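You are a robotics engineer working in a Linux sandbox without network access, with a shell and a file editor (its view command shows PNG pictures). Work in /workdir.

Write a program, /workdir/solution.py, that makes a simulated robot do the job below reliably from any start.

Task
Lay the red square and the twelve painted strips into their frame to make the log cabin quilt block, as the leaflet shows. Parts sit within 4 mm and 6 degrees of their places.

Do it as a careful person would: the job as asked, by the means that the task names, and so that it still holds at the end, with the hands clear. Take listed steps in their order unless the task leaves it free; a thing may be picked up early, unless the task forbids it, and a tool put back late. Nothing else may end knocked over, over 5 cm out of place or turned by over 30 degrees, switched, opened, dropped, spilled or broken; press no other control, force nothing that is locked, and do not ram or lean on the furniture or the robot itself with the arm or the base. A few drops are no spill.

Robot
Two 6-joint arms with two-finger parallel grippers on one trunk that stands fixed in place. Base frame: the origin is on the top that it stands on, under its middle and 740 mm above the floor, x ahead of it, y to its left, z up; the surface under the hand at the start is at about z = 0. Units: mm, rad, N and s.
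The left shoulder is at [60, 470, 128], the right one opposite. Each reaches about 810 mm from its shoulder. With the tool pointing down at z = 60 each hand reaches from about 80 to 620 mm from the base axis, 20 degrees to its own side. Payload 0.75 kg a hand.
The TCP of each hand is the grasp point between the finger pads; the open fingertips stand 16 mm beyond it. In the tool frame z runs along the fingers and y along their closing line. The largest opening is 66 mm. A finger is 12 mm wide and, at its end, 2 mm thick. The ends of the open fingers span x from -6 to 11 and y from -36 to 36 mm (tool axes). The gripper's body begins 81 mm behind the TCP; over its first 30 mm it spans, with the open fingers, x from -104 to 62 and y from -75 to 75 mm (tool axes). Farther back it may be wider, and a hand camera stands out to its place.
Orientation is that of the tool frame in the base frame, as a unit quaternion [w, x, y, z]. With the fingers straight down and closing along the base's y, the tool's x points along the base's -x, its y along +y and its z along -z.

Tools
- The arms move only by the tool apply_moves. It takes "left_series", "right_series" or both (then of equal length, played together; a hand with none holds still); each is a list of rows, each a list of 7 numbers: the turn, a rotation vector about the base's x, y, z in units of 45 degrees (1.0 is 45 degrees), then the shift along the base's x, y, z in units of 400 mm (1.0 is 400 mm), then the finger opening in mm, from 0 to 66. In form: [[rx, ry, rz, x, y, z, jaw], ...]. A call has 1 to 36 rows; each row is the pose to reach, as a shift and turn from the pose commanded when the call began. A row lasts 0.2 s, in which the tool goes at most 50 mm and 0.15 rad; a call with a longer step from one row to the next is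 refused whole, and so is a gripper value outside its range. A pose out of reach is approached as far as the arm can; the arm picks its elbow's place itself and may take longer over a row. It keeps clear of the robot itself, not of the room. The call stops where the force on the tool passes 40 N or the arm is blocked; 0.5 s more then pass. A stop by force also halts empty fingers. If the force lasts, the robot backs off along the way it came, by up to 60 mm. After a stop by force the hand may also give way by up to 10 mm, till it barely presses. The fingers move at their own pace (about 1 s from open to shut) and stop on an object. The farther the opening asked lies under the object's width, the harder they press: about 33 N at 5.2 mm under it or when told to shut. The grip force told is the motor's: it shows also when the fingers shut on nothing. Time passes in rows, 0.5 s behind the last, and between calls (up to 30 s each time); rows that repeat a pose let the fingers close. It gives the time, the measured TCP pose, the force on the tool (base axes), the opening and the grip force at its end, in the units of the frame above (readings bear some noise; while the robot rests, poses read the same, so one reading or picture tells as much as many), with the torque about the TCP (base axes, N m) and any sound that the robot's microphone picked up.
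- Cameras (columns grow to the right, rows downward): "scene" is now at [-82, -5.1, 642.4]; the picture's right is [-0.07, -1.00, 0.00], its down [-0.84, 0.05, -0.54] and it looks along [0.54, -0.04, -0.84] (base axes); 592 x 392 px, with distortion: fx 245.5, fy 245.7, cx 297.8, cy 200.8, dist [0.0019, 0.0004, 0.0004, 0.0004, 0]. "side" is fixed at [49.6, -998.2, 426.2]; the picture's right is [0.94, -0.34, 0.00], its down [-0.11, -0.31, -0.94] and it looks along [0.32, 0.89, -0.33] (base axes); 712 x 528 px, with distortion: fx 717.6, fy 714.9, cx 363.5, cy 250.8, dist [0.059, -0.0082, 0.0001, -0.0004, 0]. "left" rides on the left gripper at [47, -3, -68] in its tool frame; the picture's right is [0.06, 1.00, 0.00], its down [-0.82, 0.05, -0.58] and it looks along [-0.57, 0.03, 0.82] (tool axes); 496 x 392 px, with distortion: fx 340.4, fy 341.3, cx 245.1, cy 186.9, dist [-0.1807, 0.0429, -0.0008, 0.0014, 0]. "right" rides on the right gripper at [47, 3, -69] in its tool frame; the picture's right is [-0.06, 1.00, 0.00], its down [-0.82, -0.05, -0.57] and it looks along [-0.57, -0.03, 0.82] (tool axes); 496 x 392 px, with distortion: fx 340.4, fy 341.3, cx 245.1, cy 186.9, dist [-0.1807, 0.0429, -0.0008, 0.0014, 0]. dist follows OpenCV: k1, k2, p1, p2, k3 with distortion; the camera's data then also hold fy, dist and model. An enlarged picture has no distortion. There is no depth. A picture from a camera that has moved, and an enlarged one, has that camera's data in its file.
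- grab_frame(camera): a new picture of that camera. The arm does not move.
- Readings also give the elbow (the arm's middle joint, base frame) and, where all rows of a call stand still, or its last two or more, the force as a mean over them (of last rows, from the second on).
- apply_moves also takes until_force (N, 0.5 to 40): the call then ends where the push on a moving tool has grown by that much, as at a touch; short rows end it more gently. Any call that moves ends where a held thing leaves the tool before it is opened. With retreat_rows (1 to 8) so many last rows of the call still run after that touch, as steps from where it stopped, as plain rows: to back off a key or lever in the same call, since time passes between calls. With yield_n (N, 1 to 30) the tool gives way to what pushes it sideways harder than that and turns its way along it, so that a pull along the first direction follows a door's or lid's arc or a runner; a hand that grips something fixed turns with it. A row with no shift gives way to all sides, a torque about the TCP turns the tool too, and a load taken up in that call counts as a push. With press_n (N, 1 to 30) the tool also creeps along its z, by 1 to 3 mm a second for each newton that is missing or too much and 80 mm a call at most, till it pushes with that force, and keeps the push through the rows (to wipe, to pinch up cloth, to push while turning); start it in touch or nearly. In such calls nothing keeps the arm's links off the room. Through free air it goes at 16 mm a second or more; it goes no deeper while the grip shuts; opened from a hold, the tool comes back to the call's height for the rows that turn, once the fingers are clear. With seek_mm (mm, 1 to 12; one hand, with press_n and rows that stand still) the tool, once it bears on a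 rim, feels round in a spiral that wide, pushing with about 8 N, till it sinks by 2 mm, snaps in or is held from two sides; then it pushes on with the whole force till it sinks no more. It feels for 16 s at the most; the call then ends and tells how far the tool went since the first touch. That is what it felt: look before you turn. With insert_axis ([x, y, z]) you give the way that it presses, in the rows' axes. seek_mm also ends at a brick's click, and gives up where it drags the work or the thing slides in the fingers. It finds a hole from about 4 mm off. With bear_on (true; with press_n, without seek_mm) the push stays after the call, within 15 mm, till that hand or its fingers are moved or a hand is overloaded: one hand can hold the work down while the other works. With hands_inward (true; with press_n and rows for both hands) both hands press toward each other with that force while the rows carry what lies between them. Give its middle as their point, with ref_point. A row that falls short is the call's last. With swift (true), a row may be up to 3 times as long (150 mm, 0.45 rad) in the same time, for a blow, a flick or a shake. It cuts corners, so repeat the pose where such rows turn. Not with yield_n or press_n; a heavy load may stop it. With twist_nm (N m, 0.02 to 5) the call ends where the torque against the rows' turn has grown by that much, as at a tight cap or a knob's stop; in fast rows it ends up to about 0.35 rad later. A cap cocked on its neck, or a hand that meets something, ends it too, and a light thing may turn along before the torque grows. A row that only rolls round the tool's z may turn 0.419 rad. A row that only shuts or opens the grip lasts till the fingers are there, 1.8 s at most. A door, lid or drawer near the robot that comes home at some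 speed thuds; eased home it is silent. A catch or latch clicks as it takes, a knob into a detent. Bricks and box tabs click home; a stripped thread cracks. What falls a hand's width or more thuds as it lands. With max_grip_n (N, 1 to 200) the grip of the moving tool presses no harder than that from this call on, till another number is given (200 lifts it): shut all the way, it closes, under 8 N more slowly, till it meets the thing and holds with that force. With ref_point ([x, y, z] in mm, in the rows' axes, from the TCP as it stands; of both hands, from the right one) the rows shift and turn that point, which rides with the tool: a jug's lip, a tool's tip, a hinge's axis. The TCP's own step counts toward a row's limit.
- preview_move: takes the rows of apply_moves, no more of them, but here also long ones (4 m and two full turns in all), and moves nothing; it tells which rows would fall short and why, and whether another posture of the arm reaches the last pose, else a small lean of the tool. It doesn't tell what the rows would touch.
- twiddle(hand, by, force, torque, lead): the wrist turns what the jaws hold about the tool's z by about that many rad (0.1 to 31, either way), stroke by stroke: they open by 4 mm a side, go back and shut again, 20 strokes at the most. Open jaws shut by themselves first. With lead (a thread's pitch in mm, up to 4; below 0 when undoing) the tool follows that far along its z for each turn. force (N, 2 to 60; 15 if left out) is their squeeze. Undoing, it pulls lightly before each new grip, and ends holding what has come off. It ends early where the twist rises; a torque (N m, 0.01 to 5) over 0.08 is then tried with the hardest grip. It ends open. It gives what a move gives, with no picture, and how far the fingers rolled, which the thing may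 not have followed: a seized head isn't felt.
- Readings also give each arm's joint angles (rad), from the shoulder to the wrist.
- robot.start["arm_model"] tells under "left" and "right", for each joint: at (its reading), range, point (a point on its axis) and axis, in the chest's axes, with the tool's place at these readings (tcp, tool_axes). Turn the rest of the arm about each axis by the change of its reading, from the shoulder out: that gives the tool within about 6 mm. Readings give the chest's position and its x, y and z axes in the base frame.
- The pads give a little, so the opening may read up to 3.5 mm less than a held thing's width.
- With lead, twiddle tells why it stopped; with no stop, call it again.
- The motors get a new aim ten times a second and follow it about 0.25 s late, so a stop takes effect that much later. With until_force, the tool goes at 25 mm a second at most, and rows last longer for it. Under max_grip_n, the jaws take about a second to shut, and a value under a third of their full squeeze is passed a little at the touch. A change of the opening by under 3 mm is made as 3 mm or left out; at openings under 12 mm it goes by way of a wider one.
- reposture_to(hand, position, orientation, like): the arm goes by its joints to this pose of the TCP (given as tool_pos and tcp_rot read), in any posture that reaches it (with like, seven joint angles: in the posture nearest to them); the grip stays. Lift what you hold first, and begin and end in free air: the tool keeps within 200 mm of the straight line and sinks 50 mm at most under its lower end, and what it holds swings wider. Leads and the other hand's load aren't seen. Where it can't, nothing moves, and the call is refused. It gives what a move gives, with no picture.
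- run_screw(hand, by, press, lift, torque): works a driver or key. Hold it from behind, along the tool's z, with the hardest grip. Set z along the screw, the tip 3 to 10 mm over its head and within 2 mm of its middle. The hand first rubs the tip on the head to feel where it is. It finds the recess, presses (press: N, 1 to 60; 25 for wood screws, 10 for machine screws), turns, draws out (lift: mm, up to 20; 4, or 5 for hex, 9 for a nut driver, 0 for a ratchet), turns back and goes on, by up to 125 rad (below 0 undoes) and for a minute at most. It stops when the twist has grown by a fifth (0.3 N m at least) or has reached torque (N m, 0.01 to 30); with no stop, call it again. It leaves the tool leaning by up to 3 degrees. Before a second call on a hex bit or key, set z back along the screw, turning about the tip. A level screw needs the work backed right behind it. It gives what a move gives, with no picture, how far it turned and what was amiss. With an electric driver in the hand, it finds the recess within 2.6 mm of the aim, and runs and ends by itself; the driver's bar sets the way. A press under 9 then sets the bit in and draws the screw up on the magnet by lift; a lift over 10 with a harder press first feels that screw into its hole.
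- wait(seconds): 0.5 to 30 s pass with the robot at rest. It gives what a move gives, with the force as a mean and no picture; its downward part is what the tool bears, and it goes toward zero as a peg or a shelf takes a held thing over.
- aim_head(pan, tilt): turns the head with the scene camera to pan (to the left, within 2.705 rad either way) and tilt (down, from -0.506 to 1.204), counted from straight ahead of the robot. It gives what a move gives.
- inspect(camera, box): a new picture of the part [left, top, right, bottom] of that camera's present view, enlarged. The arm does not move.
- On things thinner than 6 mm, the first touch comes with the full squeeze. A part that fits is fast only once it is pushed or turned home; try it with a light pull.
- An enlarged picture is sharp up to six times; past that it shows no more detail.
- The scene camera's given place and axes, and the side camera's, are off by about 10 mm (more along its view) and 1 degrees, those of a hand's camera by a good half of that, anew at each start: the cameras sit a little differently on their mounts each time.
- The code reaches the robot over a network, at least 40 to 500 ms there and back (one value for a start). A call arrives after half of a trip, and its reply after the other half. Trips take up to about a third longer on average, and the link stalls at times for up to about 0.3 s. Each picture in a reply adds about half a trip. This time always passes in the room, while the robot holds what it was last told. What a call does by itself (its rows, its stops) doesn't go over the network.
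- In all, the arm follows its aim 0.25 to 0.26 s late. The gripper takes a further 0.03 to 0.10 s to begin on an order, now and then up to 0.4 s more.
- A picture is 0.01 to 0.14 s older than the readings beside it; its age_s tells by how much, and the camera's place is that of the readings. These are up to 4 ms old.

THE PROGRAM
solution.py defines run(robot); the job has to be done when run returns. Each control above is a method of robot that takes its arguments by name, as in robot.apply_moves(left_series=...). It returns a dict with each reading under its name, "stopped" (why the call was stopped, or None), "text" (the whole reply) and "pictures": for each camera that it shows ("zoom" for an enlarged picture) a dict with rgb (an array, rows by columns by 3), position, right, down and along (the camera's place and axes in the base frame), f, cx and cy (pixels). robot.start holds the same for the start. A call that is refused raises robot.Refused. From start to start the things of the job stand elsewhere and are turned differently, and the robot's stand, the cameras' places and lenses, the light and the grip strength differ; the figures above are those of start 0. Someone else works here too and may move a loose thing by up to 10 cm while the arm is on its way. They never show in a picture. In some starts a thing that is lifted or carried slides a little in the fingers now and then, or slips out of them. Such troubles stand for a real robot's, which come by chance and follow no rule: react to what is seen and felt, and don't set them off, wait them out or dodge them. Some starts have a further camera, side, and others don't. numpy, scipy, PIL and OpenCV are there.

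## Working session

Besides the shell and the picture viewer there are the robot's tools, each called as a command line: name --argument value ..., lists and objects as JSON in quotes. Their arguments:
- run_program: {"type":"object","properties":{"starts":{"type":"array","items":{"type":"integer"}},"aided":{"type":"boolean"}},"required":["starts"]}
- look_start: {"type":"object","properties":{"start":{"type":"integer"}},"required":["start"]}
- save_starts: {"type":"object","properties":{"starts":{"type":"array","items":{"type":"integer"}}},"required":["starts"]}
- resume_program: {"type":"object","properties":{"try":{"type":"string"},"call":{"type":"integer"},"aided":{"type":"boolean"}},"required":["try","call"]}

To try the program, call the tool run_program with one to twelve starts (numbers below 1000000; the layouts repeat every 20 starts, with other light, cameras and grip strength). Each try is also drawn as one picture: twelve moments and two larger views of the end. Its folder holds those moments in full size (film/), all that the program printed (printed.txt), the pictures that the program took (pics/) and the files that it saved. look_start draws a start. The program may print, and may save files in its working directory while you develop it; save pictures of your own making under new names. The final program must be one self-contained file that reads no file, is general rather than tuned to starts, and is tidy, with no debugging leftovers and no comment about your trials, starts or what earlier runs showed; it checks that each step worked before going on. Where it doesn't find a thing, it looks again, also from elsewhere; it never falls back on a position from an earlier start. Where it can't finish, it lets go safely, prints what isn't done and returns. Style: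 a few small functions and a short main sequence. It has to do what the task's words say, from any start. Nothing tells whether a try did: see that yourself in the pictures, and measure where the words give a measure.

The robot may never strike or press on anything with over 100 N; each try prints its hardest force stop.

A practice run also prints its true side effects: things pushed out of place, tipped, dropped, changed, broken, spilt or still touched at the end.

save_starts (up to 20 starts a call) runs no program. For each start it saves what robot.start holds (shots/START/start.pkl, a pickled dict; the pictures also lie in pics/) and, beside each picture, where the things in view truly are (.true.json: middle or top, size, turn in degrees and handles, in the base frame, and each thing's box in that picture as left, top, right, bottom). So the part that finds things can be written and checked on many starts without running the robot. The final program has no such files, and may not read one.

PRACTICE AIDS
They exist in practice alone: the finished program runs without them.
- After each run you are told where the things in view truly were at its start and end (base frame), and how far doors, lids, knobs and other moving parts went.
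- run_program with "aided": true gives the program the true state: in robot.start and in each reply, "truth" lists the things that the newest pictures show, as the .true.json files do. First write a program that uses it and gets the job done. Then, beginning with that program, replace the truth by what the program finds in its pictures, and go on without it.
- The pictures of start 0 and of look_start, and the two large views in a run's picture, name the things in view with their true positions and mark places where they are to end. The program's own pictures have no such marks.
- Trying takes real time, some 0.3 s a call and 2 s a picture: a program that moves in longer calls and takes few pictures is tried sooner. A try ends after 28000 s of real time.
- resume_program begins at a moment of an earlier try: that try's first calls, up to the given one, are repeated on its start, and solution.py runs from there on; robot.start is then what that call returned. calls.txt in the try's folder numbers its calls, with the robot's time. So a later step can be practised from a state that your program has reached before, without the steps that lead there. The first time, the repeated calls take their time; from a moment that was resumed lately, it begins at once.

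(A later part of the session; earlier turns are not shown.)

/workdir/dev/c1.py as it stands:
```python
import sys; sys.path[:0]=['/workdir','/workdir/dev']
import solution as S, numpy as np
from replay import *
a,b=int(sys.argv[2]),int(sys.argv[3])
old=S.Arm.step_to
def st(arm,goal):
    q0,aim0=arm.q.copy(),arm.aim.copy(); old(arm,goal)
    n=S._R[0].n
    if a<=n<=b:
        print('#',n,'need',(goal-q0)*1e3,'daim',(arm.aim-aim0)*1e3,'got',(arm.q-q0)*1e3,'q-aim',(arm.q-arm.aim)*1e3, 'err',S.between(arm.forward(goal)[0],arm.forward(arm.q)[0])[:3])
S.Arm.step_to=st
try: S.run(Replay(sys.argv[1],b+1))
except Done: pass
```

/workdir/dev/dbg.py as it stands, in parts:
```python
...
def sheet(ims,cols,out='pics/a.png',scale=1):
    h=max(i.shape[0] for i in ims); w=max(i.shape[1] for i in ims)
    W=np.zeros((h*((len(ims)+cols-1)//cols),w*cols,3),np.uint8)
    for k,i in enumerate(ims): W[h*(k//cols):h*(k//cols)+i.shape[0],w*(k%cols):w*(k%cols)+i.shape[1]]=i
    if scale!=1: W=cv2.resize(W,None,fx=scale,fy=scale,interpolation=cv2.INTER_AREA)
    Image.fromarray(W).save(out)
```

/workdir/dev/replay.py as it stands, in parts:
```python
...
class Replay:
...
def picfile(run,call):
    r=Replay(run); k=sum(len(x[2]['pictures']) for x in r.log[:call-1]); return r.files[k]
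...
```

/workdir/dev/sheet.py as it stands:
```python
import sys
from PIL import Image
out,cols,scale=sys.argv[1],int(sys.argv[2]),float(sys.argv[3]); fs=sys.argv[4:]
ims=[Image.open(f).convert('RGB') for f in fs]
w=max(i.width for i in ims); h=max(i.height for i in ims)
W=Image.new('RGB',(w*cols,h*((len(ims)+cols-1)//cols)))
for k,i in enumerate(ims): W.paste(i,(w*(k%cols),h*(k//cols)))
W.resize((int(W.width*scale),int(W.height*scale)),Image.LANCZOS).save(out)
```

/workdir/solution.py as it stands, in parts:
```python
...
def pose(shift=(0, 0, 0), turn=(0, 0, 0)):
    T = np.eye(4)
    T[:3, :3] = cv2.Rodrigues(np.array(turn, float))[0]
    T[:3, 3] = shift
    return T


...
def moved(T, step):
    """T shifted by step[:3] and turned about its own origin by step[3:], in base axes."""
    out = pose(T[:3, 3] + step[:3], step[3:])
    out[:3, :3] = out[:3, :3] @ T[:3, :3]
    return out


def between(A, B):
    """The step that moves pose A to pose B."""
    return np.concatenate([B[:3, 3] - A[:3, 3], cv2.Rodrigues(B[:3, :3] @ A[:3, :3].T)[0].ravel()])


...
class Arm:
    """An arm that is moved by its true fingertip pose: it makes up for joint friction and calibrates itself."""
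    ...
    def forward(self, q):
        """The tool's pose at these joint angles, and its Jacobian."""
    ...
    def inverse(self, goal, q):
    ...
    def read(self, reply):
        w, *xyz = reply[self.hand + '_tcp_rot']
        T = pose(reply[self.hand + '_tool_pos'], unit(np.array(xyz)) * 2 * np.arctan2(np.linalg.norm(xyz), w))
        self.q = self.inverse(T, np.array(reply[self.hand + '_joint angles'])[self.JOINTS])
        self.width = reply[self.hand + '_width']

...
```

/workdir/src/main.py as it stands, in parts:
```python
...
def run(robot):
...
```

View /workdir/runs/009_start0/film.png

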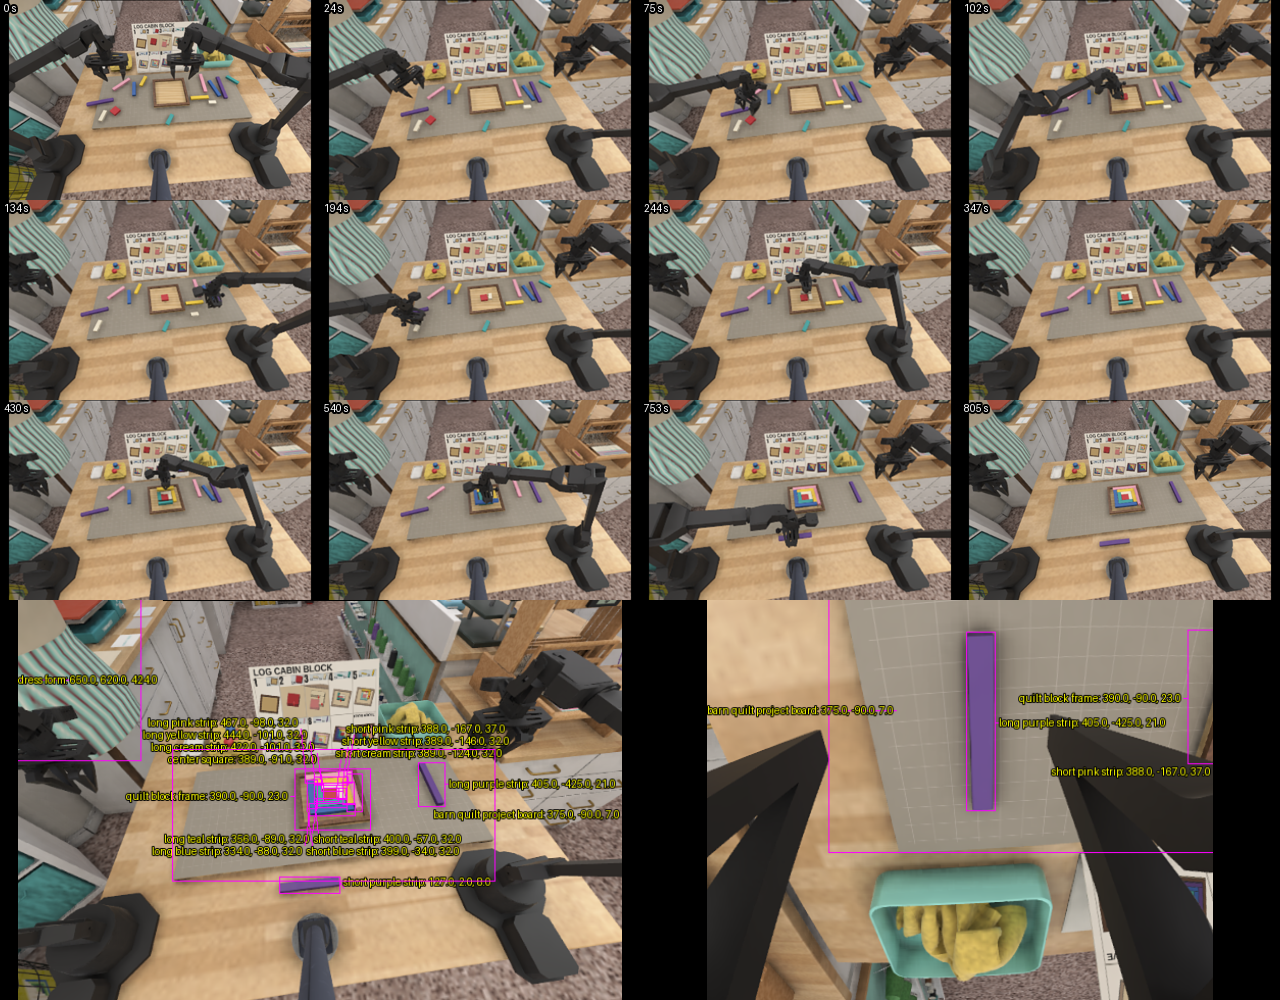

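```bash
cd /workdir && grep -v "survey\|sight" runs/009_start0/printed.txt | cut -c1-200 | sed -e 's/  */ /g' | grep -v BLOCK | head -150
```

```text
[28 78s] move left [288.7 229.3 36.7] n 1 err [ 0.9 0.5 -1. -0. -0.1 0.1]
[29 79s] move left [288.7 229.3 22.7] n 1 err [-0.1 0.4 -0. 0.4 0.1 -0.1]
[30 81s] jaw 0 42.6
[31 83s] PICKED left red s [283.8 233.7 20.5] -42.2 tilt 0 m1.00 grip [6.6 0. 2.2] lean -20 hold [ 6. -0. 1.4]
[33 90s] hold [ 5.8 -0.2 1. ] rot [ 0.3 -20.1 0.1] m 52/0.87 w 42.6
[36 94s] move left [397.3 -80.5 52.5] n 3 err [ 0.5 0.3 2.2 -0.1 0.1 0.1]
[37 94s] hold [ 5.7 -0.2 2.3] rot [ 0.6 -22.6 0.2] m 50/0.83 w 42.6
[43 102s] move left [397.2 -80.8 44.3] n 6 err [ 0.2 0.7 -1.5 0.1 0.2 0. ]
[46 106s] move left [397.2 -85.1 44.3] n 3 err [ 0.5 -0.3 0.9 -0.3 -0.2 -0. ]
[47 107s] move left [397.2 -84.8 39.5] n 1 err [-1.4 0.6 0.7 -0.1 0.2 -0.1]
[48 109s] jaw 54.6 54.6
[58 134s] move right [ 303. -333.6 36. ] n 2 err [-0.5 0.7 0.3 0.2 0. -0.2]
[59 136s] move right [ 303. -333.6 22. ] n 1 err [ 0.9 0.2 0.7 -0.2 0. 0.1]
[60 138s] jaw 0 0.0
the fingers missed the short cream strip
[61 139s] jaw 40 40.0
[71 161s] move right [ 262.5 -244.8 36. ] n 1 err [-0.3 -0.5 -1.5 -0.1 0.3 0.1]
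[72 163s] move right [ 262.5 -244.8 22. ] n 1 err [ 0.3 0.2 -1.1 -0.2 0.2 -0. ]
[73 164s] jaw 0 20.5
[74 166s] PICKED right scre [ 262.5 -244.8 20.5] 88.8 tilt 0 m1.00 grip [0. 0. 1.5] lean 0 hold [-0.1 0. -0.1]
[76 171s] hold [ 2.6 -0.2 -2.4] rot [-0.6 -4.3 -0.1] m 25/0.69 w 20.5
[77 173s] move right [ 400.9 -127.6 49.1] n 1 err [ 0.1 -0.1 1.2 -0. -0.2 -0.1]
[78 173s] hold [ 2.5 -0.4 -2.5] rot [-1. -5. -0.8] m 27/0.77 w 20.5
[79 175s] move right [ 401.6 -128.5 39.5] n 1 err [ 0.7 0.8 -0.2 0.2 -0.1 0.3]
[80 176s] move right [ 401.6 -124.2 39.5] n 1 err [ 0.3 0.1 0.1 0.1 -0.2 0.1]
[81 178s] move right [ 401.6 -124.5 39.5] n 1 err [ 0.4 0.6 0.2 0.1 -0.2 0.1]
[82 179s] jaw 32.5 32.5
[89 194s] move left [256.1 297.5 36. ] n 1 err [-0.1 -1.8 -0.3 0.3 -0.1 0.1]
[93 199s] move left [256.1 297.5 22. ] n 4 err [-0. -0.2 0.4 0.1 0.2 0. ]
[94 200s] jaw 0 20.5
[95 202s] PICKED left lcre [256.1 297.5 20.5] -16.2 tilt 0 m0.98 grip [0. 0. 1.5] lean 0 hold [0.3 0. 2. ]
[98 210s] move left [135. -0.3 10.5] n 1 err [ 0.3 -1.4 -0.2 -0.4 0.2 -0.2]
[99 211s] jaw 32.5 32.5
[105 227s] move right [136.1 0.5 23. ] n 2 err [ 0.1 0.6 -1.9 0.1 -0.1 0.1]
[107 230s] move right [136.1 0.5 9. ] n 2 err [ 0.5 0.2 -0.4 0.4 0.2 -0. ]
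[108 231s] jaw 0 20.5
[109 233s] PICKED right lcre [136.1 0.5 7.5] -90.4 tilt 0 m0.97 grip [0. 0. 1.5] lean 0 hold [ 0.3 -0. -0. ]
[111 237s] hold [-1.8 0.1 -1.2] rot [-0.2 -1.1 0. ] m 34/0.68 w 20.5
[112 239s] move right [ 435.1 -100.8 50.3] n 1 err [2. 0.3 1.3 0.4 0.2 0.2]
[113 239s] hold [-0.5 0. -0.7] rot [0.1 0.9 0.2] m 38/0.79 w 20.5
[115 242s] move right [ 435.5 -101.7 41.3] n 2 err [-0.6 0.8 -0.5 0.2 0.1 0.5]
[117 244s] move right [ 431.2 -101.8 41.3] n 2 err [-0.6 -0.5 0.4 -0.1 0. -0. ]
[119 247s] move right [ 431.5 -101.8 39.5] n 2 err [-0. 0. -0.5 -0. -0.1 -0. ]
[120 248s] jaw 32.5 32.5
[128 264s] move right [210.6 -71. 35.1] n 3 err [ 1.4 -1.5 -0.2 0.1 -0. -0.2]
[129 265s] move right [211.3 -70. 21.2] n 1 err [ 0.6 0.9 0.3 0.1 -0. -0.2]
[130 267s] jaw 0 20.5
[131 269s] PICKED right stea [211.4 -69.9 19.7] -31.4 tilt 5 m0.98 grip [0. 0. 1.5] lean 0 hold [-0.1 0. 1.6]
[133 276s] hold [-0.8 -0.1 -0. ] rot [0.2 0.3 0.1] m 56/0.74 w 20.5
[135 280s] move right [409.9 -54. 51.5] n 2 err [ 0.2 -0.7 -2.5 -0.2 0.2 -0.3]
[136 280s] hold [-0.9 -0. 3.1] rot [ 0.3 0.1 -0. ] m 53/0.70 w 20.5
[137 281s] move right [410.2 -54. 45.1] n 1 err [-1. -0.5 -0.6 0. -0.1 -0.2]
[141 286s] move right [410.3 -58.3 45.1] n 4 err [ 0.5 0.5 0.8 0.1 -0.1 0. ]
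[142 288s] move right [410.3 -58. 39.5] n 1 err [ 0.1 -0.8 1. -0.1 -0.2 0.1]
[143 289s] jaw 32.5 32.6
[150 303s] move right [ 471.2 -519.3 36. ] n 2 err [ 1.2 -1.3 -1.1 0.1 -0.3 -0.2]
[151 304s] move right [ 471.2 -519.3 22. ] n 1 err [ 1.2 0.2 -0.5 0. -0.4 -0.2]
[152 306s] jaw 0 20.5
[153 308s] PICKED right ltea [ 471.2 -519.3 20.5] 40.0 tilt 0 m1.00 grip [0. 0. 1.5] lean 0 hold [-0.6 -0. -0.2]
[155 312s] hold [ 1.3 0.1 -2.7] rot [0.6 0.2 0.2] m 52/0.84 w 20.5
[156 314s] move right [360.8 -89.4 48.8] n 1 err [ 0.4 0.7 0.6 0.1 -0.2 0.1]
[157 314s] hold [ 1.6 0.1 -2.8] rot [0.7 0.1 0.2] m 45/0.75 w 20.5
[163 323s] move right [360.6 -89. 39.2] n 6 err [ 1.3 0.8 4.1 0.4 -0.4 -0.2]
[169 331s] move right [364.9 -89. 39.2] n 6 err [ 1. 3.5 3.6 0.9 -0.4 0.3]
[171 334s] move right [364.6 -89. 39.5] n 2 err [ 1.8 1.6 2.8 0.2 -0.6 0.4]
[172 335s] jaw 32.6 32.0
[182 356s] move left [500.9 77. 36.3] n 3 err [ 0.2 0.9 -1.4 -0.1 -0.1 -0.1]
[184 359s] move left [500.9 77. 22.3] n 2 err [ 0.2 -1.1 -0.3 0. 0.1 -0. ]
[185 360s] jaw 0 20.5
[186 362s] PICKED left syel [500.9 77. 20.5] -21.5 tilt 0 m1.00 grip [0. 0. 1.8] lean 10 hold [1.7 0. 1.6]
[189 370s] move left [135. -1.7 10.1] n 1 err [ 1. 0.1 1.4 -0.2 -0. -0. ]
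[190 372s] jaw 32.5 32.5
[195 386s] move right [136.1 0.6 23. ] n 1 err [ 1.5 0.8 2. 0. -0.1 -0.2]
[197 388s] move right [136.1 0.6 9. ] n 2 err [-0.6 -0.1 -1.4 0. -0.1 0.4]
[198 390s] jaw 0 20.5
[199 392s] PICKED right syel [136.1 0.6 7.5] -90.6 tilt 0 m0.91 grip [0. 0. 1.5] lean 0 hold [0.5 0. 0.3]
[201 397s] hold [-1.3 0.1 3.6] rot [0. 0.2 0.1] m 50/0.82 w 20.5
[203 400s] move right [ 400.5 -150.5 55.1] n 2 err [ 0.6 -1.6 -1.7 -0.2 0.1 -0. ]
[204 400s] hold [-1.3 0.1 3.9] rot [ 0.2 -0.2 0. ] m 51/0.84 w 20.5
[205 402s] move right [ 401. -150.8 45.9] n 1 err [-0.8 -0.2 0.5 -0.1 -0. -0.3]
[207 404s] move right [ 401. -146.5 45.9] n 2 err [ 0.5 -0.5 -0.2 0. -0. -0.1]
[209 407s] move right [ 401. -146.8 39.5] n 2 err [-0.4 -0.2 0.4 0.1 -0. -0.1]
[210 408s] jaw 32.5 32.3
[216 420s] move right [ 343. -267.8 36. ] n 1 err [ 0.2 -0.6 -2. -0.1 0.2 0.4]
[217 422s] move right [ 343. -267.8 22. ] n 1 err [ 0.2 -0.5 0.4 -0.1 0.2 0.3]
[218 423s] jaw 0 20.5
[219 425s] PICKED right lyel [ 343. -267.8 20.5] 90.1 tilt 0 m1.00 grip [0. 0. 1.5] lean 0 hold [-0.8 -0. 0.8]
[221 428s] hold [-0.2 -0. 0.2] rot [ 0.3 -0.1 0.2] m 59/0.84 w 20.5
[224 432s] move right [ 457.9 -102.1 51.7] n 3 err [-0.2 0. 0.5 -0.1 0.2 -0. ]
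[225 432s] hold [-0.8 -0.1 -0.2] rot [0.3 0.9 0.3] m 59/0.83 w 20.5
[228 437s] move right [ 457.8 -102.3 41.8] n 3 err [ 0.1 0.5 1. 0.3 -0. 0.1]
[229 438s] move right [ 453.5 -102.4 41.8] n 1 err [-0.1 0. 1. -0.1 0.1 0. ]
[230 440s] move right [ 453.8 -102.4 39.5] n 1 err [ 0.6 -0.6 -0.4 -0. -0.4 0. ]
[231 441s] jaw 32.5 32.5
[242 464s] move left [458.2 136. 33.1] n 3 err [-1.5 0.5 -1.6 0.2 0.3 -0.1]
[244 467s] move left [458.2 135.8 19.1] n 2 err [-0.2 -0.4 -1.1 0.1 -0.1 0.1]
[245 468s] jaw 0 20.5
[246 470s] PICKED left sblu [441.7 135.1 17.3] 2.4 tilt 1 m0.82 grip [16.5 0. 1.8] lean -10 hold [15.7 0. -1.3]
[249 480s] hold [17.2 -0.3 -5. ] rot [ 0. -10.4 0.1] m 48/0.80 w 20.5
[252 485s] move left [391.2 -31.8 46.5] n 3 err [ 0.6 -0.4 1.2 0.1 -0.2 -0.3]
[253 485s] hold [17.7 -0.2 -5.3] rot [ 0.6 -9.9 0.3] m 47/0.81 w 20.5
[259 493s] move left [389.9 -31.6 36.7] n 6 err [-1.6 -0.4 0.2 -0. -0. -0. ]
[263 498s] move left [389.9 -35.9 36.7] n 4 err [-0.5 0.3 -1.1 0.2 0.3 -0.1]
[265 501s] move left [389.9 -35.6 39.5] n 2 err [-0.6 0.1 -4.1 0.2 0.3 -0.1]
[266 503s] jaw 32.5 32.5
[277 529s] move right [ 409.4 -375.4 36. ] n 3 err [-3.2 0.7 -2.3 -0.2 0.6 -0.1]
[280 532s] move right [ 409.4 -375.4 22. ] n 3 err [-0.2 -0.4 -1.1 -0. -0.1 0.3]
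[281 534s] jaw 0 20.5
[282 536s] PICKED right lblu [ 409.4 -375.4 20.5] 13.2 tilt 0 m0.79 grip [0. 0. 1.5] lean 0 hold [-0.5 -0. -0.1]
[284 540s] hold [ 1. 0. -1.2] rot [ 0.4 -0.5 0.1] m 62/0.83 w 20.5
[286 544s] move right [338.8 -89.3 50.3] n 2 err [-0.7 1.3 -0.8 -0.1 0.4 0.1]
[287 544s] hold [ 1.4 0.1 -2.1] rot [ 0.5 -0.1 0. ] m 60/0.80 w 20.5
[293 552s] move right [338.4 -89.2 39.9] n 6 err [-10.8 -1.1 -9.9 -1.1 1.7 0.3]
[299 560s] move right [342.7 -89.2 39.9] n 6 err [-0.9 -0.5 -1.9 -0.3 0.2 0. ]
[300 561s] move right [342.4 -89.2 39.5] n 1 err [-0.1 -0.4 -1.1 -0.3 0. 0.2]
[301 562s] jaw 32.5 32.5
[308 578s] move left [483.4 219.4 36. ] n 1 err [-0.2 -1.2 0.3 -0.3 0.1 -0.2]
[310 581s] move left [483.4 219.4 22. ] n 2 err [ 0.5 0.2 -1.5 -0. -0.1 -0.1]
[311 583s] jaw 0 20.5
[312 585s] PICKED left spin [483.4 219.4 20.5] 131.3 tilt 0 m0.83 grip [0. 0. 1.5] lean 0 hold [ 0.1 0. -0.2]
[315 592s] move left [135. 0.1 8.3] n 1 err [ 0.4 -0.5 -0.4 0. 0. -0.2]
[316 594s] jaw 32.5 32.5
[323 610s] move right [134.8 -0.6 23. ] n 3 err [-0.7 -1.4 -0.7 -0.3 -0. 0.1]
[325 613s] move right [134.8 -0.6 9. ] n 2 err [ 0.5 0.9 1. 0.1 -0.1 0. ]
[326 614s] jaw 0 20.5
[327 616s] PICKED right spin [134.8 -0.6 7.5] 89.6 tilt 0 m0.95 grip [0. 0. 1.5] lean 0 hold [ 0.6 -0. 1.9]
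[329 621s] hold [-0.1 0.1 1.3] rot [-0.3 0.7 0.1] m 56/0.79 w 20.5
[330 623s] move right [ 397.4 -171.2 52.8] n 1 err [ 0.8 -1.2 1.5 -0. -0.1 -0.1]
[331 623s] hold [-0.4 0.3 2.1] rot [-0.7 0.5 0.1] m 52/0.74 w 20.5
[337 632s] move right [ 397.8 -171.5 44.1] n 6 err [ 1.3 0.9 2.7 0.1 -0.3 -0.2]
[343 640s] move right [ 397.8 -166.5 44.1] n 6 err [ 1.6 0.5 1.5 0.1 -0.2 -0.4]
[345 642s] move right [ 397.8 -167. 39.5] n 2 err [ 0.8 2. 4.4 0.6 -0.4 0. ]
[346 644s] jaw 32.6 32.0
[353 657s] move right [ 459. -316.2 36. ] n 1 err [ 0.8 0.9 1. -0.1 0. -0.3]
[354 659s] move right [ 459. -316.2 22. ] n 1 err [-0.2 0.4 1.1 0. -0. -0.3]
[355 660s] jaw 0 20.5
[356 662s] PICKED right lpin [ 459. -316.2 20.5] -0.9 tilt 0 m0.84 grip [0. 0. 1.5] lean 0 hold [-0.3 -0. 1.9]
[358 667s] hold [ 0.7 -0. 0.5] rot [ 0.4 0.3 -0.1] m 70/0.88 w 20.5
[360 670s] move right [ 479.3 -100.3 52. ] n 2 err [ 0.1 2.4 -0.8 0.1 -0.3 0.1]
[361 670s] hold [ 1.4 -0. 0.3] rot [ 0.4 0.1 -0.1] m 72/0.91 w 20.5
[362 672s] move right [479.4 -98.6 42.3] n 1 err [ 0.9 -0.7 0.4 0.2 0. -0.1]
[368 680s] move right [474.4 -98.7 42.3] n 6 err [-0.5 -0.1 1.4 0.1 0.2 -0.1]
[369 681s] move right [474.9 -98.7 39.5] n 1 err [-0.4 0.4 0.9 0.2 -0.2 -0.1]
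[370 682s] jaw 32.5 32.5
the short purple strip is not where it was
the short purple strip is not where it was
[396 735s] move left [352.8 333.8 37.4] n 2 err [ 0.4 0.4 2. -0.1 -0.1 -0.1]
[399 739s] move left [351.3 333.6 23.5] n 3 err [ 0.6 -0.8 -0.7 0. -0.2 -0.1]
[400 740s] jaw 0 21.0
[401 742s] PICKED left spur [351.1 333.6 21.6] 100.0 tilt 6 m0.71 grip [0. 0. 1.8] lean 10 hold [-0.2 0. 1.1]
```

```bash
cd /workdir && python dev/c1.py 009_start0 285 301 | grep '^#' | sed -e 's/  */ /g'; python dev/c1.py 009_start0 33 47 | grep '^#'| sed -e 's/  */ /g'; cat dev/dbg.py
```

```text
# 285 need [-12. 56.7 3.5 5.6 -49.6 -12. ] daim [-23. 56.7 15.5 8.3 -52.6 -12. ] got [ -6.3 62.4 -3.2 3.1 -48. -7.4] q-aim [ 13.3 -11.2 31.4 -4.6 -5.2 15.1] err [-1. 2.4 -0.8]
# 286 need [-5.7 -5.6 6.7 2.5 -1.6 -4.6] daim [ -3.4 -25.4 4. 1.5 -1. -2.8] got [-4.8 1.1 -1.6 7. 5.2 -7.1] q-aim [11.9 15.3 25.7 0.9 0.9 10.7] err [-0.6 1.3 -0.9]
# 288 need [ -2.2 1.9 30.3 0.8 -42.2 2.3] daim [ -1.8 0. 26.9 0. -38.6 0. ] got [ -3.2 -1.3 13. -1.7 -32. -4.6] q-aim [10.5 14. 11.8 -0.8 7.6 6.1] err [2.8 2.2 6.3]
# 289 need [ 1. 3.2 17.3 2.5 -10.2 6.9] daim [ 0. 26.6 10.4 4.3 -6.6 10.3] got [-0.5 -3.7 7.3 1. -9.7 2.3] q-aim [ 10. -16.3 8.7 -4.1 4.4 -1.9] err [2.8 2.2 6. ]
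# 290 need [ 1.5 6.9 10. 1.5 -0.5 4.6] daim [0. 4.1 6. 2.7 0. 2.8] got [-1.4 -2.9 5.1 3.4 -6.9 -2.4] q-aim [ 8.6 -23.3 7.8 -3.4 -2.5 -7. ] err [2.8 2.2 5.9]
# 291 need [ 2.9 9.8 4.9 -1.9 6.4 7. ] daim [11.6 5.9 2.9 -5.4 2.7 4.2] got [ 2.7 -0.5 0.6 -6.6 -0.9 7.8] q-aim [ -0.3 -29.7 5.5 -4.6 -6.2 -3.4] err [2.8 2.3 6. ]
# 292 need [ 0.2 10.3 4.3 4.6 7.3 -0.8] daim [0. 6.2 2.6 6.2 4.4 0. ] got [-0.1 -1.3 2.5 2.1 -1.5 -0.7] q-aim [ -0.4 -37.1 5.4 -8.7 -12.1 -4.1] err [2.3 2.2 5.9]
# 293 need [ 0.3 11.6 1.8 2.5 8.8 -0.1] daim [0. 6.9 0. 2. 7.7 0. ] got [11.9 24.5 16.3 16.2 13.7 1.2] q-aim [ 11.6 -19.6 21.7 5.5 -6.1 -3. ] err [-10.2 -0.8 -10. ]
# 294 need [-19. -4.8 -28.4 -13.6 0.9 -8.5] daim [-18.2 -21.6 -24.8 -11.6 0. -16.8] got [-23.6 0.4 -4.2 -12.7 -1. -10.8] q-aim [ 6.1 2.4 42.3 4.3 -7.1 3.1] err [-2.7 -7.3 -9. ]
# 295 need [ 4.7 -5.2 -24.2 -0.9 1.9 2.2] daim [ 13.8 -3.1 -14.5 0. 1.9 0. ] got [ 2.8 0.1 -20.1 -2.2 4.3 3.1] q-aim [-4.9 5.6 36.7 2.1 -4.7 6.1] err [-0.3 -2.4 -3.6]
# 296 need [ 1.9 -5.3 -4.1 1.3 -2.4 -0.9] daim [ 1.1 -3.2 -2.4 0. -4.4 0. ] got [ 1.9 0.1 -6.7 -0.9 0.7 -0.7] q-aim [-4.1 8.9 32.4 1.2 0.4 5.4] err [ 0.2 -0.4 -1.8]
# 297 need [-0.1 -5.4 2.7 2.2 -3.1 -0.1] daim [ 0. -3.2 0. 2.7 0. 0. ] got [ 0.3 -0.1 -0.6 -0.3 -1.3 0.4] q-aim [-3.8 12. 31.8 -1.8 -0.8 5.8] err [ 0.4 0. -1.6]
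# 298 need [-0.3 -5.3 3.2 2.5 -1.8 -0.5] daim [ 0. -3.2 13.6 0.9 -1.8 0. ] got [ 0.1 0.1 9.5 -0.2 -9.6 -2.3] q-aim [-3.7 15.2 27.8 -2.9 -8.6 3.5] err [-0.2 -0.8 -4.3]
# 299 need [-0.4 -5.3 -6.3 2.7 7.8 1.8] daim [ 0. -3.2 -15.8 1.4 7.7 0. ] got [ 0.5 -1.9 -5.3 2.6 8.9 2.2] q-aim [-3.2 16.5 38.2 -1.7 -7.4 5.7] err [-0.8 -0.4 -1.9]
# 300 need [-0.4 -3.4 0.6 0.1 -2.7 0.1] daim [ 0. -2.1 0. 0. -4.4 0. ] got [ 0.4 -0.5 -0.2 -2.4 -1. -1.6] q-aim [-2.8 18.1 38. -4.1 -4. 4.1] err [-0.1 -0.3 -1.1]
# 34 need [ -2.3 -20. 110.4 6.1 -102.6 -11.7] daim [ -13.3 -42. 122.4 6.1 -105.6 -20.7] got [ 0.5 -9.2 103.4 3.8 -98.1 -4.2] q-aim [ 7.4 15. 50.2 -3.1 -14.4 0.6] err [-1.4 -0.6 -4.7]
# 35 need [ -2.9 -10.8 7. 2.2 -4.5 -7.5] daim [-1.7 -6.5 7. 1.3 -4.5 -4.5] got [ -0.8 -13.2 24.1 4.8 -14.9 -5.9] q-aim [ 8.3 8.2 67.3 0.4 -24.8 -0.8] err [-2.1 0. -3.9]
# 36 need [ -2.1 2.4 -17.2 -2.6 10.4 -1.6] daim [ -1.3 23.5 -22.3 -4.9 9.2 0. ] got [ -3.7 0.4 -19.9 -0.7 13.9 -1.2] q-aim [ 5.9 -14.8 69.7 4.6 -20.1 -2. ] err [0.5 0.3 2.1]
# 38 need [ -8.8 -40.3 122.6 43.3 -109.2 -37.8] daim [ -9.5 -63.1 133.5 47.3 -110.8 -38.4] got [ -8.8 -32. 107.8 39.1 -103.5 -34.2] q-aim [ 6.5 16.3 44. -3.6 -12.7 2.2] err [ 1.4 -0.8 -0.4]
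# 39 need [ 0. -8.3 14.8 4.2 -5.7 -3.6] daim [ 0. -5. 14.8 2.2 -5.7 0. ] got [ -1.3 -7. 23.8 2.5 -11.9 -5.7] q-aim [ 5.2 14.2 53. -3.3 -19. -3.5] err [ 0.6 1.3 -3.7]
# 40 need [ 1.3 -1.2 -9. 1.7 6.2 2. ] daim [ 0. 0. -17.4 5.2 5.9 0. ] got [ 0.1 -2.6 -24. 1.3 15.9 1.1] q-aim [ 5.3 11.6 46.4 -7.1 -9. -2.4] err [ 1.4 -0.8 5.7]
# 41 need [ 1.3 1.3 15. 0.3 -9.7 1. ] daim [ 0. 0. 21. 0.7 -6.4 0. ] got [ -0.2 -2.5 28. 8.5 -18.3 0.5] q-aim [ 5.1 9.1 53.4 0.8 -20.9 -1.9] err [-0.7 0.3 -1.3]
# 42 need [ 1.4 3.8 -13. -8.2 8.6 0.5] daim [ 0. 21.3 -19.8 -5.7 8. 0. ] got [ 0.1 2.3 -19.1 -3.5 13.2 -0.7] q-aim [ 5.2 -9.9 54. 2.9 -15.7 -2.6] err [ 0.3 -0.6 3.2]
# 43 need [ 1.3 1.6 6.2 -4.7 -4.6 1.2] daim [ 0. 0. 15.7 -2.1 -3.6 0. ] got [-0.2 3.5 6.9 -2.9 -3.8 0.1] q-aim [ 5. -6.4 45.2 2. -15.9 -2.5] err [ 0.3 0.6 -1.4]
# 44 need [ 5.9 20.4 -43.6 -5.4 17.9 11.4] daim [ 15.4 23.3 -55.3 -5.5 20.3 17.1] got [ 3.7 23.1 -52.7 -6.2 27.7 12.8] q-aim [-6.7 -6.5 47.9 1.3 -8.5 -6.8] err [1. 0.9 0.9]
# 45 need [ 2.2 -2.7 9.1 0.9 -9.7 -1.5] daim [ 1.3 -23.6 17.4 0. -8.8 0. ] got [ 1.4 -1.3 21.2 -3.1 -16. 3.2] q-aim [ -6.5 15.8 51.7 -1.8 -15.7 -3.6] err [ 0.2 1.9 -5.1]
# 46 need [ 0.7 -1.4 -12.2 3.9 6.3 -4.6] daim [ 0. 0. -19.3 6.2 5.5 -9.9] got [ 0.2 -7.3 -2.1 5.6 -4.5 -9.1] q-aim [ -6.3 8.5 68.8 -2.4 -25.7 -2.8] err [ 0.4 -0.2 0.8]
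# 47 need [ 0.2 6.6 4.6 0. -4. -0. ] daim [ 0. 21.9 20.6 0. -10.7 0. ] got [ 0.3 -1.4 18. 4.1 -8.5 -2.5] q-aim [ -6. -14.8 66.3 1.7 -23.4 -5.4] err [-1.4 0.7 0.7]
import numpy as np, cv2, pickle, json
from PIL import Image
np.set_printoptions(precision=2,suppress=True,linewidth=200)
PAL=np.array([(128,128,128),(255,0,0),(255,255,255),(0,200,180),(255,255,0),(0,60,255),(255,150,220),(140,0,220),(130,60,0),(0,0,0),(170,170,170)],np.uint8)
def draw(view,s=2):
    im=cv2.resize(np.clip(view.raw,0,255).astype(np.uint8),None,fx=s,fy=s,interpolation=cv2.INTER_CUBIC)
    if hasattr(view,'dbg'):
        owner,X,rest,w,good=view.dbg
        if len(X):
            for p,g,ww in zip((view.project(X)+.5)*s-.5,good,w):
                cv2.circle(im,(int(round(p[0])),int(round(p[1]))),1,(0,255,0) if g else ((255,0,255) if ww>0 else (255,0,0)),-1)
    return im
def sheet(ims,cols,out='pics/a.png',scale=1):
    h=max(i.shape[0] for i in ims); w=max(i.shape[1] for i in ims)
    W=np.zeros((h*((len(ims)+cols-1)//cols),w*cols,3),np.uint8)
    for k,i in enumerate(ims): W[h*(k//cols):h*(k//cols)+i.shape[0],w*(k%cols):w*(k%cols)+i.shape[1]]=i
    if scale!=1: W=cv2.resize(W,None,fx=scale,fy=scale,interpolation=cv2.INTER_AREA)
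    Image.fromarray(W).save(out)
```

```bash
cd /workdir && cat > dev/c2.py <<'E'
import sys; sys.path[:0]=['/workdir','/workdir/dev']
import solution as S, numpy as np
from replay import *
np.set_printoptions(precision=2,suppress=True)
r=Replay(sys.argv[1])
print(r.start['arm_model']['left'], r.start['chest position'])
for hand in ('left','right'):
    a=S.Arm(r,hand); E=[];Q=[]
    for n,k,c in r.log:
        if n=='apply_moves' and hand+'_series' in k:
            a.read(c); q=np.array(c[hand+'_joint angles'])[a.JOINTS]
            E.append(S.between(a.forward(q)[0],a.forward(a.q)[0])/S._D); Q.append((a.q-q)*1e3)
    print(hand,np.mean(E,0),np.std(E,0),np.mean(Q,0),np.std(Q,0),np.abs(Q).max(0))
E
python dev/c2.py 009_start0
```

```text
{'at': [0.87284, 0.11222, 0.0, 1.33675, 0.00087, 1.71339, 0.86778], 'range': [[-3.05433, 3.05433], [-1.81514, 1.22173], [0.0, 0.0], [0.03491, 3.10669], [-3.05433, 3.05433], [-1.8326, 2.19911], [-3.05433, 3.05433]], 'point': [[60.0, 470.0, -48.0], [60.0, 470.0, 0.0], [60.0, 470.0, 0.0], [119.6, 398.9, 291.5], [247.2, 246.8, 315.8], [311.0, 170.8, 328.0], [309.5, 172.4, 223.2]], 'axis': [[0.0, 0.0, -1.0], [0.7661, 0.6427, 0.0], [0.0, 0.0, 0.0], [0.7661, 0.6427, 0.0], [-0.6379, 0.7604, -0.1216], [0.7662, 0.6426, -0.0009], [0.0139, -0.0152, 0.9998]], 'slides': [False, False, False, False, False, False, False], 'tcp': [308.3, 173.8, 128.3], 'tool_axes': [[-0.9999, 0.0042, 0.0132], [0.0044, 0.9999, 0.0151], [-0.0131, 0.0152, -0.9998]]} [0.1, -0.1, 128.1]
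left [-0.12  0.14 -0.12  0.01  0.01  0.01] [0.3  0.26 0.34 0.06 0.07 0.06] [-0.1  -0.47  1.29 -0.02 -0.57 -0.06] [0.83 1.27 2.04 1.02 1.74 1.27] [2.3  3.73 6.69 2.47 6.23 3.14]
right [-0.13  0.08 -0.15 -0.    0.01 -0.  ] [0.29 0.27 0.33 0.06 0.07 0.07] [ 0.32  0.11  0.34  0.06 -0.29  0.36] [0.76 0.97 1.25 1.   1.3  1.24] [2.43 2.33 4.16 2.84 3.59 3.67]
```

```bash
cd /workdir && cat > dev/c3.py <<'E'
import sys; sys.path[:0]=['/workdir','/workdir/dev']
import solution as S, numpy as np
from replay import *
from scipy.optimize import least_squares
np.set_printoptions(precision=1,suppress=True,linewidth=200)
r=Replay(sys.argv[1])
for hand in ('left','right'):
    a=S.Arm(r,hand); T=a.forward(a.aim)[0]; Ts=[];Q=[];N=[]
    for i,(n,k,c) in enumerate(r.log):
        if n=='apply_moves' and hand+'_series' in k:
            row=np.array(k[hand+'_series'][-1]); T=S.moved(T,np.r_[row[3:6]*400,row[:3]*np.pi/4])
            a.read(c); q=np.array(c[hand+'_joint angles'])[a.JOINTS]
            Ts.append(T);Q.append((q+a.q)/2);N.append(i+1)
    Q=np.array(Q)
    def aims(p):
        return np.array([a.inverse(S.pose(p[:3])@T@S.pose(turn=p[3:6]/1e3),q) for T,q in zip(Ts,Q)])
    def res(p):
        d=(Q-aims(p))*1e3
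        d=d-d.mean(0)*[0,1,1,0,1,0]
        return (d/[5.5,11,6,1.6,1.5,4.5]).ravel()
    f=least_squares(res,np.zeros(6),diff_step=None,x_scale=1,loss='soft_l1')
    d0=(Q-aims(np.zeros(6)))*1e3; d=(Q-aims(f.x))*1e3
    print(hand,f.x,'\n',d0.mean(0),d0.std(0),'\n',d.mean(0),d.std(0))
    for n,q,x,y in zip(N,Q,d0,d):
        if 33<=n<=47 or 246<n<266: print(n,q.round(2).tolist(),x,y)
E
python dev/c3.py 009_start0
```

```text
left [-2.1  2.9  0.6 -1.1 -0.1 -1.4] 
 [-0.8 -0.3 37.5 -1.1 -9.3 -0.3] [ 6.6 13.1 23.2  2.9 12.   7.6] 
 [ 0.3 17.2  9.3 -0.7  1.3 -0.5] [ 6.5 13.6  9.9  3.   5.4  5.7]
34 [0.95, 0.95, 0.63, 0.22, 1.3, 2.48] [  6.6  14.4  50.8  -2.9 -14.7   0.1] [ 6.9 42.3 -0.5 -5.3  7.3  4.7]
35 [0.95, 0.94, 0.66, 0.23, 1.28, 2.47] [  7.9   7.3  67.9   0.2 -25.6  -0.9] [ 8.2 34.7 17.5 -2.3 -4.1  3.7]
36 [0.95, 0.94, 0.64, 0.23, 1.3, 2.47] [  5.8 -15.   69.7   4.7 -20.9  -2.5] [ 6.1 13.8 16.4  2.3  2.1  2.3]
38 [0.94, 0.91, 0.74, 0.27, 1.2, 2.43] [  6.3  17.6  41.6  -3.1 -10.8   2.3] [ 6.7 40.1  1.  -5.9  5.7  6.9]
39 [0.94, 0.9, 0.77, 0.27, 1.18, 2.43] [  4.7  13.5  53.7  -3.  -20.6  -3.5] [ 5.1 35.6 14.1 -5.9 -4.6  0.9]
40 [0.94, 0.9, 0.74, 0.27, 1.2, 2.43] [ 4.7 12.2 44.1 -7.  -7.  -3. ] [ 5.1 34.9  3.4 -9.9  9.4  1.7]
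41 [0.94, 0.9, 0.77, 0.28, 1.18, 2.43] [  4.6  11.   50.1   1.1 -17.8  -2.7] [ 5.  32.9 10.7 -1.8 -2.   1.8]
42 [0.94, 0.9, 0.75, 0.28, 1.2, 2.43] [  4.7  -9.1  51.8   3.5 -14.2  -3.1] [ 5.1 13.5 10.8  0.6  2.5  1.6]
43 [0.94, 0.9, 0.76, 0.27, 1.19, 2.43] [  4.6  -7.4  46.6   3.1 -16.   -3. ] [ 5.  14.7  6.6  0.3  0.3  1.5]
44 [0.94, 0.92, 0.71, 0.27, 1.22, 2.44] [-6.5 -5.1 45.6  1.  -6.4 -5.7] [-6.2 19.1  1.3 -1.9 12.  -0.9]
45 [0.94, 0.92, 0.73, 0.27, 1.2, 2.45] [ -7.1  16.9  48.7  -0.5 -13.6  -4.1] [-6.7 40.3  6.2 -3.4  3.9  0.4]
46 [0.94, 0.91, 0.73, 0.27, 1.2, 2.44] [ -6.9   9.2  68.5  -2.  -25.9  -3.3] [-6.6 33.4 24.6 -4.9 -7.8  1.6]
47 [0.94, 0.91, 0.74, 0.28, 1.19, 2.43] [ -6.8 -14.4  65.9   2.6 -23.4  -6.1] [-6.5  9.1 23.1 -0.4 -5.7 -1.3]
247 [1.04, 0.91, 0.56, -0.13, 1.61, -2.01] [ -4.7 -32.9  96.7   5.6 -34.   16.1] [-5.1  6.6 22.7  4.8  1.1  9.8]
248 [1.05, 0.94, 0.51, -0.14, 1.63, -2.11] [ -5.7 -21.4  78.6   3.  -26.8  12. ] [-6.1 22.4 -4.   2.  12.5  4.7]
250 [1.05, 0.94, 0.66, -0.16, 1.49, -2.1] [ -1.3 -20.3  83.9  -2.6 -36.6   7.2] [-1.8 10.6 26.5 -3.  -9.6  1.3]
251 [1.05, 0.94, 0.64, -0.15, 1.52, -2.11] [  9.2   4.7  74.4  -0.4 -26.    9.7] [ 8.9 36.2 16.1 -0.9  1.3  4. ]
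252 [1.05, 0.94, 0.63, -0.16, 1.51, -2.11] [  8.9   6.9  65.5   0.7 -23.1  -2.6] [ 8.6 38.4  7.2  0.2  4.2 -8.4]
254 [1.05, 0.93, 0.68, -0.14, 1.46, -2.09] [ 10.5  14.4  51.2  -6.  -19.9   1.2] [10.2 42.   0.5 -6.3  3.8 -3.6]
255 [1.05, 0.92, 0.69, -0.14, 1.46, -2.09] [ 12.   15.2  53.4  -8.4 -21.2   1.7] [11.7 42.5  3.5 -8.8  2.1 -3. ]
256 [1.04, 0.92, 0.69, -0.13, 1.46, -2.09] [  7.3  15.5  55.    2.4 -19.5   2.1] [ 7.  42.7  5.2  2.   3.7 -2.5]
257 [1.04, 0.92, 0.7, -0.14, 1.45, -2.09] [ -6.2   8.8  58.6   3.6 -21.6   2.1] [-6.6 36.1  8.8  3.3  1.5 -2.8]
258 [1.05, 0.91, 0.71, -0.14, 1.44, -2.09] [ -7.2 -14.8  74.7   2.3 -31.2   3.3] [-7.6 12.5 24.5  2.  -7.7 -1.8]
259 [1.05, 0.92, 0.7, -0.14, 1.45, -2.09] [ -3.  -17.9  75.1  -1.4 -26.9   2.9] [-3.4  9.9 23.8 -1.7 -2.9 -2.1]
260 [1.05, 0.93, 0.66, -0.14, 1.47, -2.09] [ -2.7 -29.4  88.7  -4.  -35.4   4.7] [-3.1  1.7 30.9 -4.3 -8.1 -0.7]
261 [1.05, 0.94, 0.66, -0.14, 1.47, -2.09] [ -2.5 -35.1  87.7  -5.1 -38.3  14.9] [ -2.9  -3.7  29.2  -5.5 -10.6   9.4]
262 [1.05, 0.96, 0.64, -0.14, 1.49, -2.1] [ -2.8 -22.6  76.6  -0.7 -28.7   6.4] [-3.2  8.8 17.9 -1.1 -0.9  1. ]
263 [1.05, 0.95, 0.63, -0.14, 1.49, -2.1] [ -2.8   3.   65.5   1.8 -19.8  -3.9] [-3.2 34.3  7.4  1.4  7.6 -9.4]
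264 [1.05, 0.95, 0.63, -0.14, 1.49, -2.1] [ -2.8   8.7  65.    3.1 -27.2  -4. ] [-3.2 39.9  7.1  2.7  0.1 -9.5]
265 [1.05, 0.95, 0.64, -0.14, 1.49, -2.1] [ -2.7  11.8  60.6   4.7 -24.9  -3.7] [-3.1 42.6  3.8  4.3  1.9 -9.2]
right [-1.7 -3.6 -0.1 -0.5  0.   2.5] 
 [-2.3 -4.6 25.3 -0.4 -2.  -0.3] [ 8.8 17.2 14.2  3.4  6.8  7.3] 
 [ 1.1  8.3  3.6 -0.6  6.8  0.3] [ 8.6 18.  10.8  3.4  4.7  6.4]
```

```bash
cd /workdir && python dev/c1.py 009_start0 332 347 | grep '^#' | sed -e 's/  */ /g'; python - <<'E'
import sys; sys.path[:0]=['/workdir/dev']
from replay import *
import subprocess
fs=[picfile('009_start0',n) for n in (331,349,361,373)]
print(fs)
subprocess.run(['python','dev/sheet.py','pics/s.png','2','1.5']+fs)
E
grep -n "grab_frame" runs/009_start0/calls.txt | awk '{print $1}' | cut -d: -f1 | tr '\n' ' '
```

```text
# 332 need [ 3.1 20.5 3.8 -2.8 -14.2 3.6] daim [ 2.2 19.2 3.8 -3.1 -13.4 0. ] got [ -0.1 10.6 6.4 -0.4 -17.1 -3. ] q-aim [ -8.1 -16.4 21.2 3.4 -1.7 -5.2] err [ 0.9 -0.5 3.7]
# 333 need [ 3.2 9.8 -2.6 -2.3 2.9 6.6] daim [ 1.9 5.9 0. -1.8 0. 4. ] got [ 1.4 0.7 -0.7 -3. 0. 4.5] q-aim [ -8.6 -21.6 20.5 2.2 -1.7 -4.7] err [ 1. -0.3 3.6]
# 334 need [ 1.8 9.1 -1.9 0.6 2.9 2.1] daim [1.1 5.5 0. 0. 0. 0. ] got [ 1.9 1.6 -1.4 -4.5 1.2 5.6] q-aim [ -7.8 -25.4 19.1 -2.3 -0.5 0.9] err [ 1.1 -0.2 3.3]
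# 335 need [-0.1 7.5 -0.5 5.2 1.7 -3.5] daim [0. 4.5 0. 3.1 0. 0. ] got [ 0.2 1.2 -0.5 -0. -0.7 0.2] q-aim [ -7.7 -28.7 18.7 -5.5 -1.2 1.1] err [1.2 0. 2.9]
# 336 need [-0.3 6.3 -0. 5.2 2.4 -3.7] daim [0. 3.8 0. 2.5 4.7 0. ] got [-0.1 1.8 -2.3 1.5 2. 1.3] q-aim [ -7.8 -30.7 16.3 -6.5 -3.9 2.4] err [1.2 0.3 2.7]
# 337 need [-0.2 4.5 2.3 3.7 0.4 -4.9] daim [ 0. 2.7 0. 2.5 3.5 -7.7] got [ 0.2 2. -3.3 1.5 2.8 -0.5] q-aim [ -7.5 -31.4 13. -7.5 -4.6 9.7] err [1.2 0.8 2.7]
# 338 need [ 7.8 12.8 -11.5 2.2 4.5 3.5] daim [ 8.1 11.8 -30.7 1.7 4.2 0. ] got [ -0. 11.8 -17.8 2.6 17.3 -5.7] q-aim [-15.7 -31.4 25.9 -6.6 8.5 4. ] err [ 1.9 -3. 2.2]
# 339 need [ 7.8 1. 6.3 -0.4 -12.8 9.2] daim [ 4.7 0. 15.8 0. -10.2 14.3] got [ 0.2 0.4 0.5 0.4 -9.4 0.4] q-aim [-20.1 -31. 10.7 -6.3 9.3 -10. ] err [ 3. -1.7 1.8]
# 340 need [ 7.6 0.6 5.8 -0.7 -3.4 8.8] daim [ 4.5 0. 3.5 0. -1.9 5.3] got [ 0.7 0.2 0.7 0.3 -6.3 4.8] q-aim [-24. -30.8 7.9 -6. 4.9 -10.5] err [ 3.5 -0.7 1.5]
# 341 need [ 6.9 0.4 5.1 -1. 3. 4. ] daim [4.1 0. 3. 0. 4.9 2.4] got [ 1. -4.6 8.1 0.3 -11.8 7.3] q-aim [-27.1 -35.4 13. -5.6 -11.8 -5.6] err [ 3.2 -0.2 1.3]
# 342 need [ 5.9 5. -3.1 -1.4 14.8 -3.3] daim [ 3.5 0.6 -13.8 -3.9 8.8 0. ] got [ 4.2 4.2 -8.1 -3.1 12.5 4.9] q-aim [-26.4 -31.8 18.7 -4.8 -8.1 -0.7] err [2.2 0.6 1.7]
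# 343 need [ 1.7 0.8 5. 1.7 2.2 -8.1] daim [ 1. 0. 15. 4.5 1.7 -11. ] got [ 0.2 0.9 -0.7 1.3 4.1 -2.4] q-aim [-27.2 -30.9 3. -8. -5.7 7.9] err [1.5 0.4 1.5]
# 344 need [ 0.7 5. 13.9 0.3 -15. -6.3] daim [ 0. 5.5 11.6 0. -17.5 -4. ] got [ 1.6 -2.2 8.6 -0. -12.1 -5.8] q-aim [-25.6 -38.7 -0.1 -8. -0.3 6. ] err [1. 1.4 4.7]
# 345 need [-0.9 7.2 5.4 0.3 -2.9 -0.4] daim [ 0. 4.3 3.2 0. -1.6 0. ] got [-0.2 -1. 3. 3.1 -4.7 -1.2] q-aim [-25.9 -44. -0.3 -4.9 -3.4 4.8] err [0.7 1.8 4.3]
# 347 need [ -0.3 -48.5 -66.1 0.8 114.6 -2.8] daim [ 0. -65.8 -75.2 0. 126.2 0. ] got [ 20.6 -15. -41. 9.3 110.6 -3.3] q-aim [-4.5 14.8 37.8 -1.2 -9.7 2.4] err [-13.2 2.5 -21.9]
['/workdir/runs/009_start0/pics/374_right.png', '/workdir/runs/009_start0/pics/394_right.png', '/workdir/runs/009_start0/pics/405_right.png', '/workdir/runs/009_start0/pics/418_right.png']
4 9 11 14 17 19 22 25 27 33 37 51 54 56 68 70 76 78 85 88 103 111 113 123 125 133 136 146 148 155 157 176 179 194 201 204 213 215 221 225 234 237 239 249 253 269 272 274 284 287 304 307 320 329 331 350 352 358 361 373 376 378 384 386 392 394 403 414 416 422 424 430 432 
```

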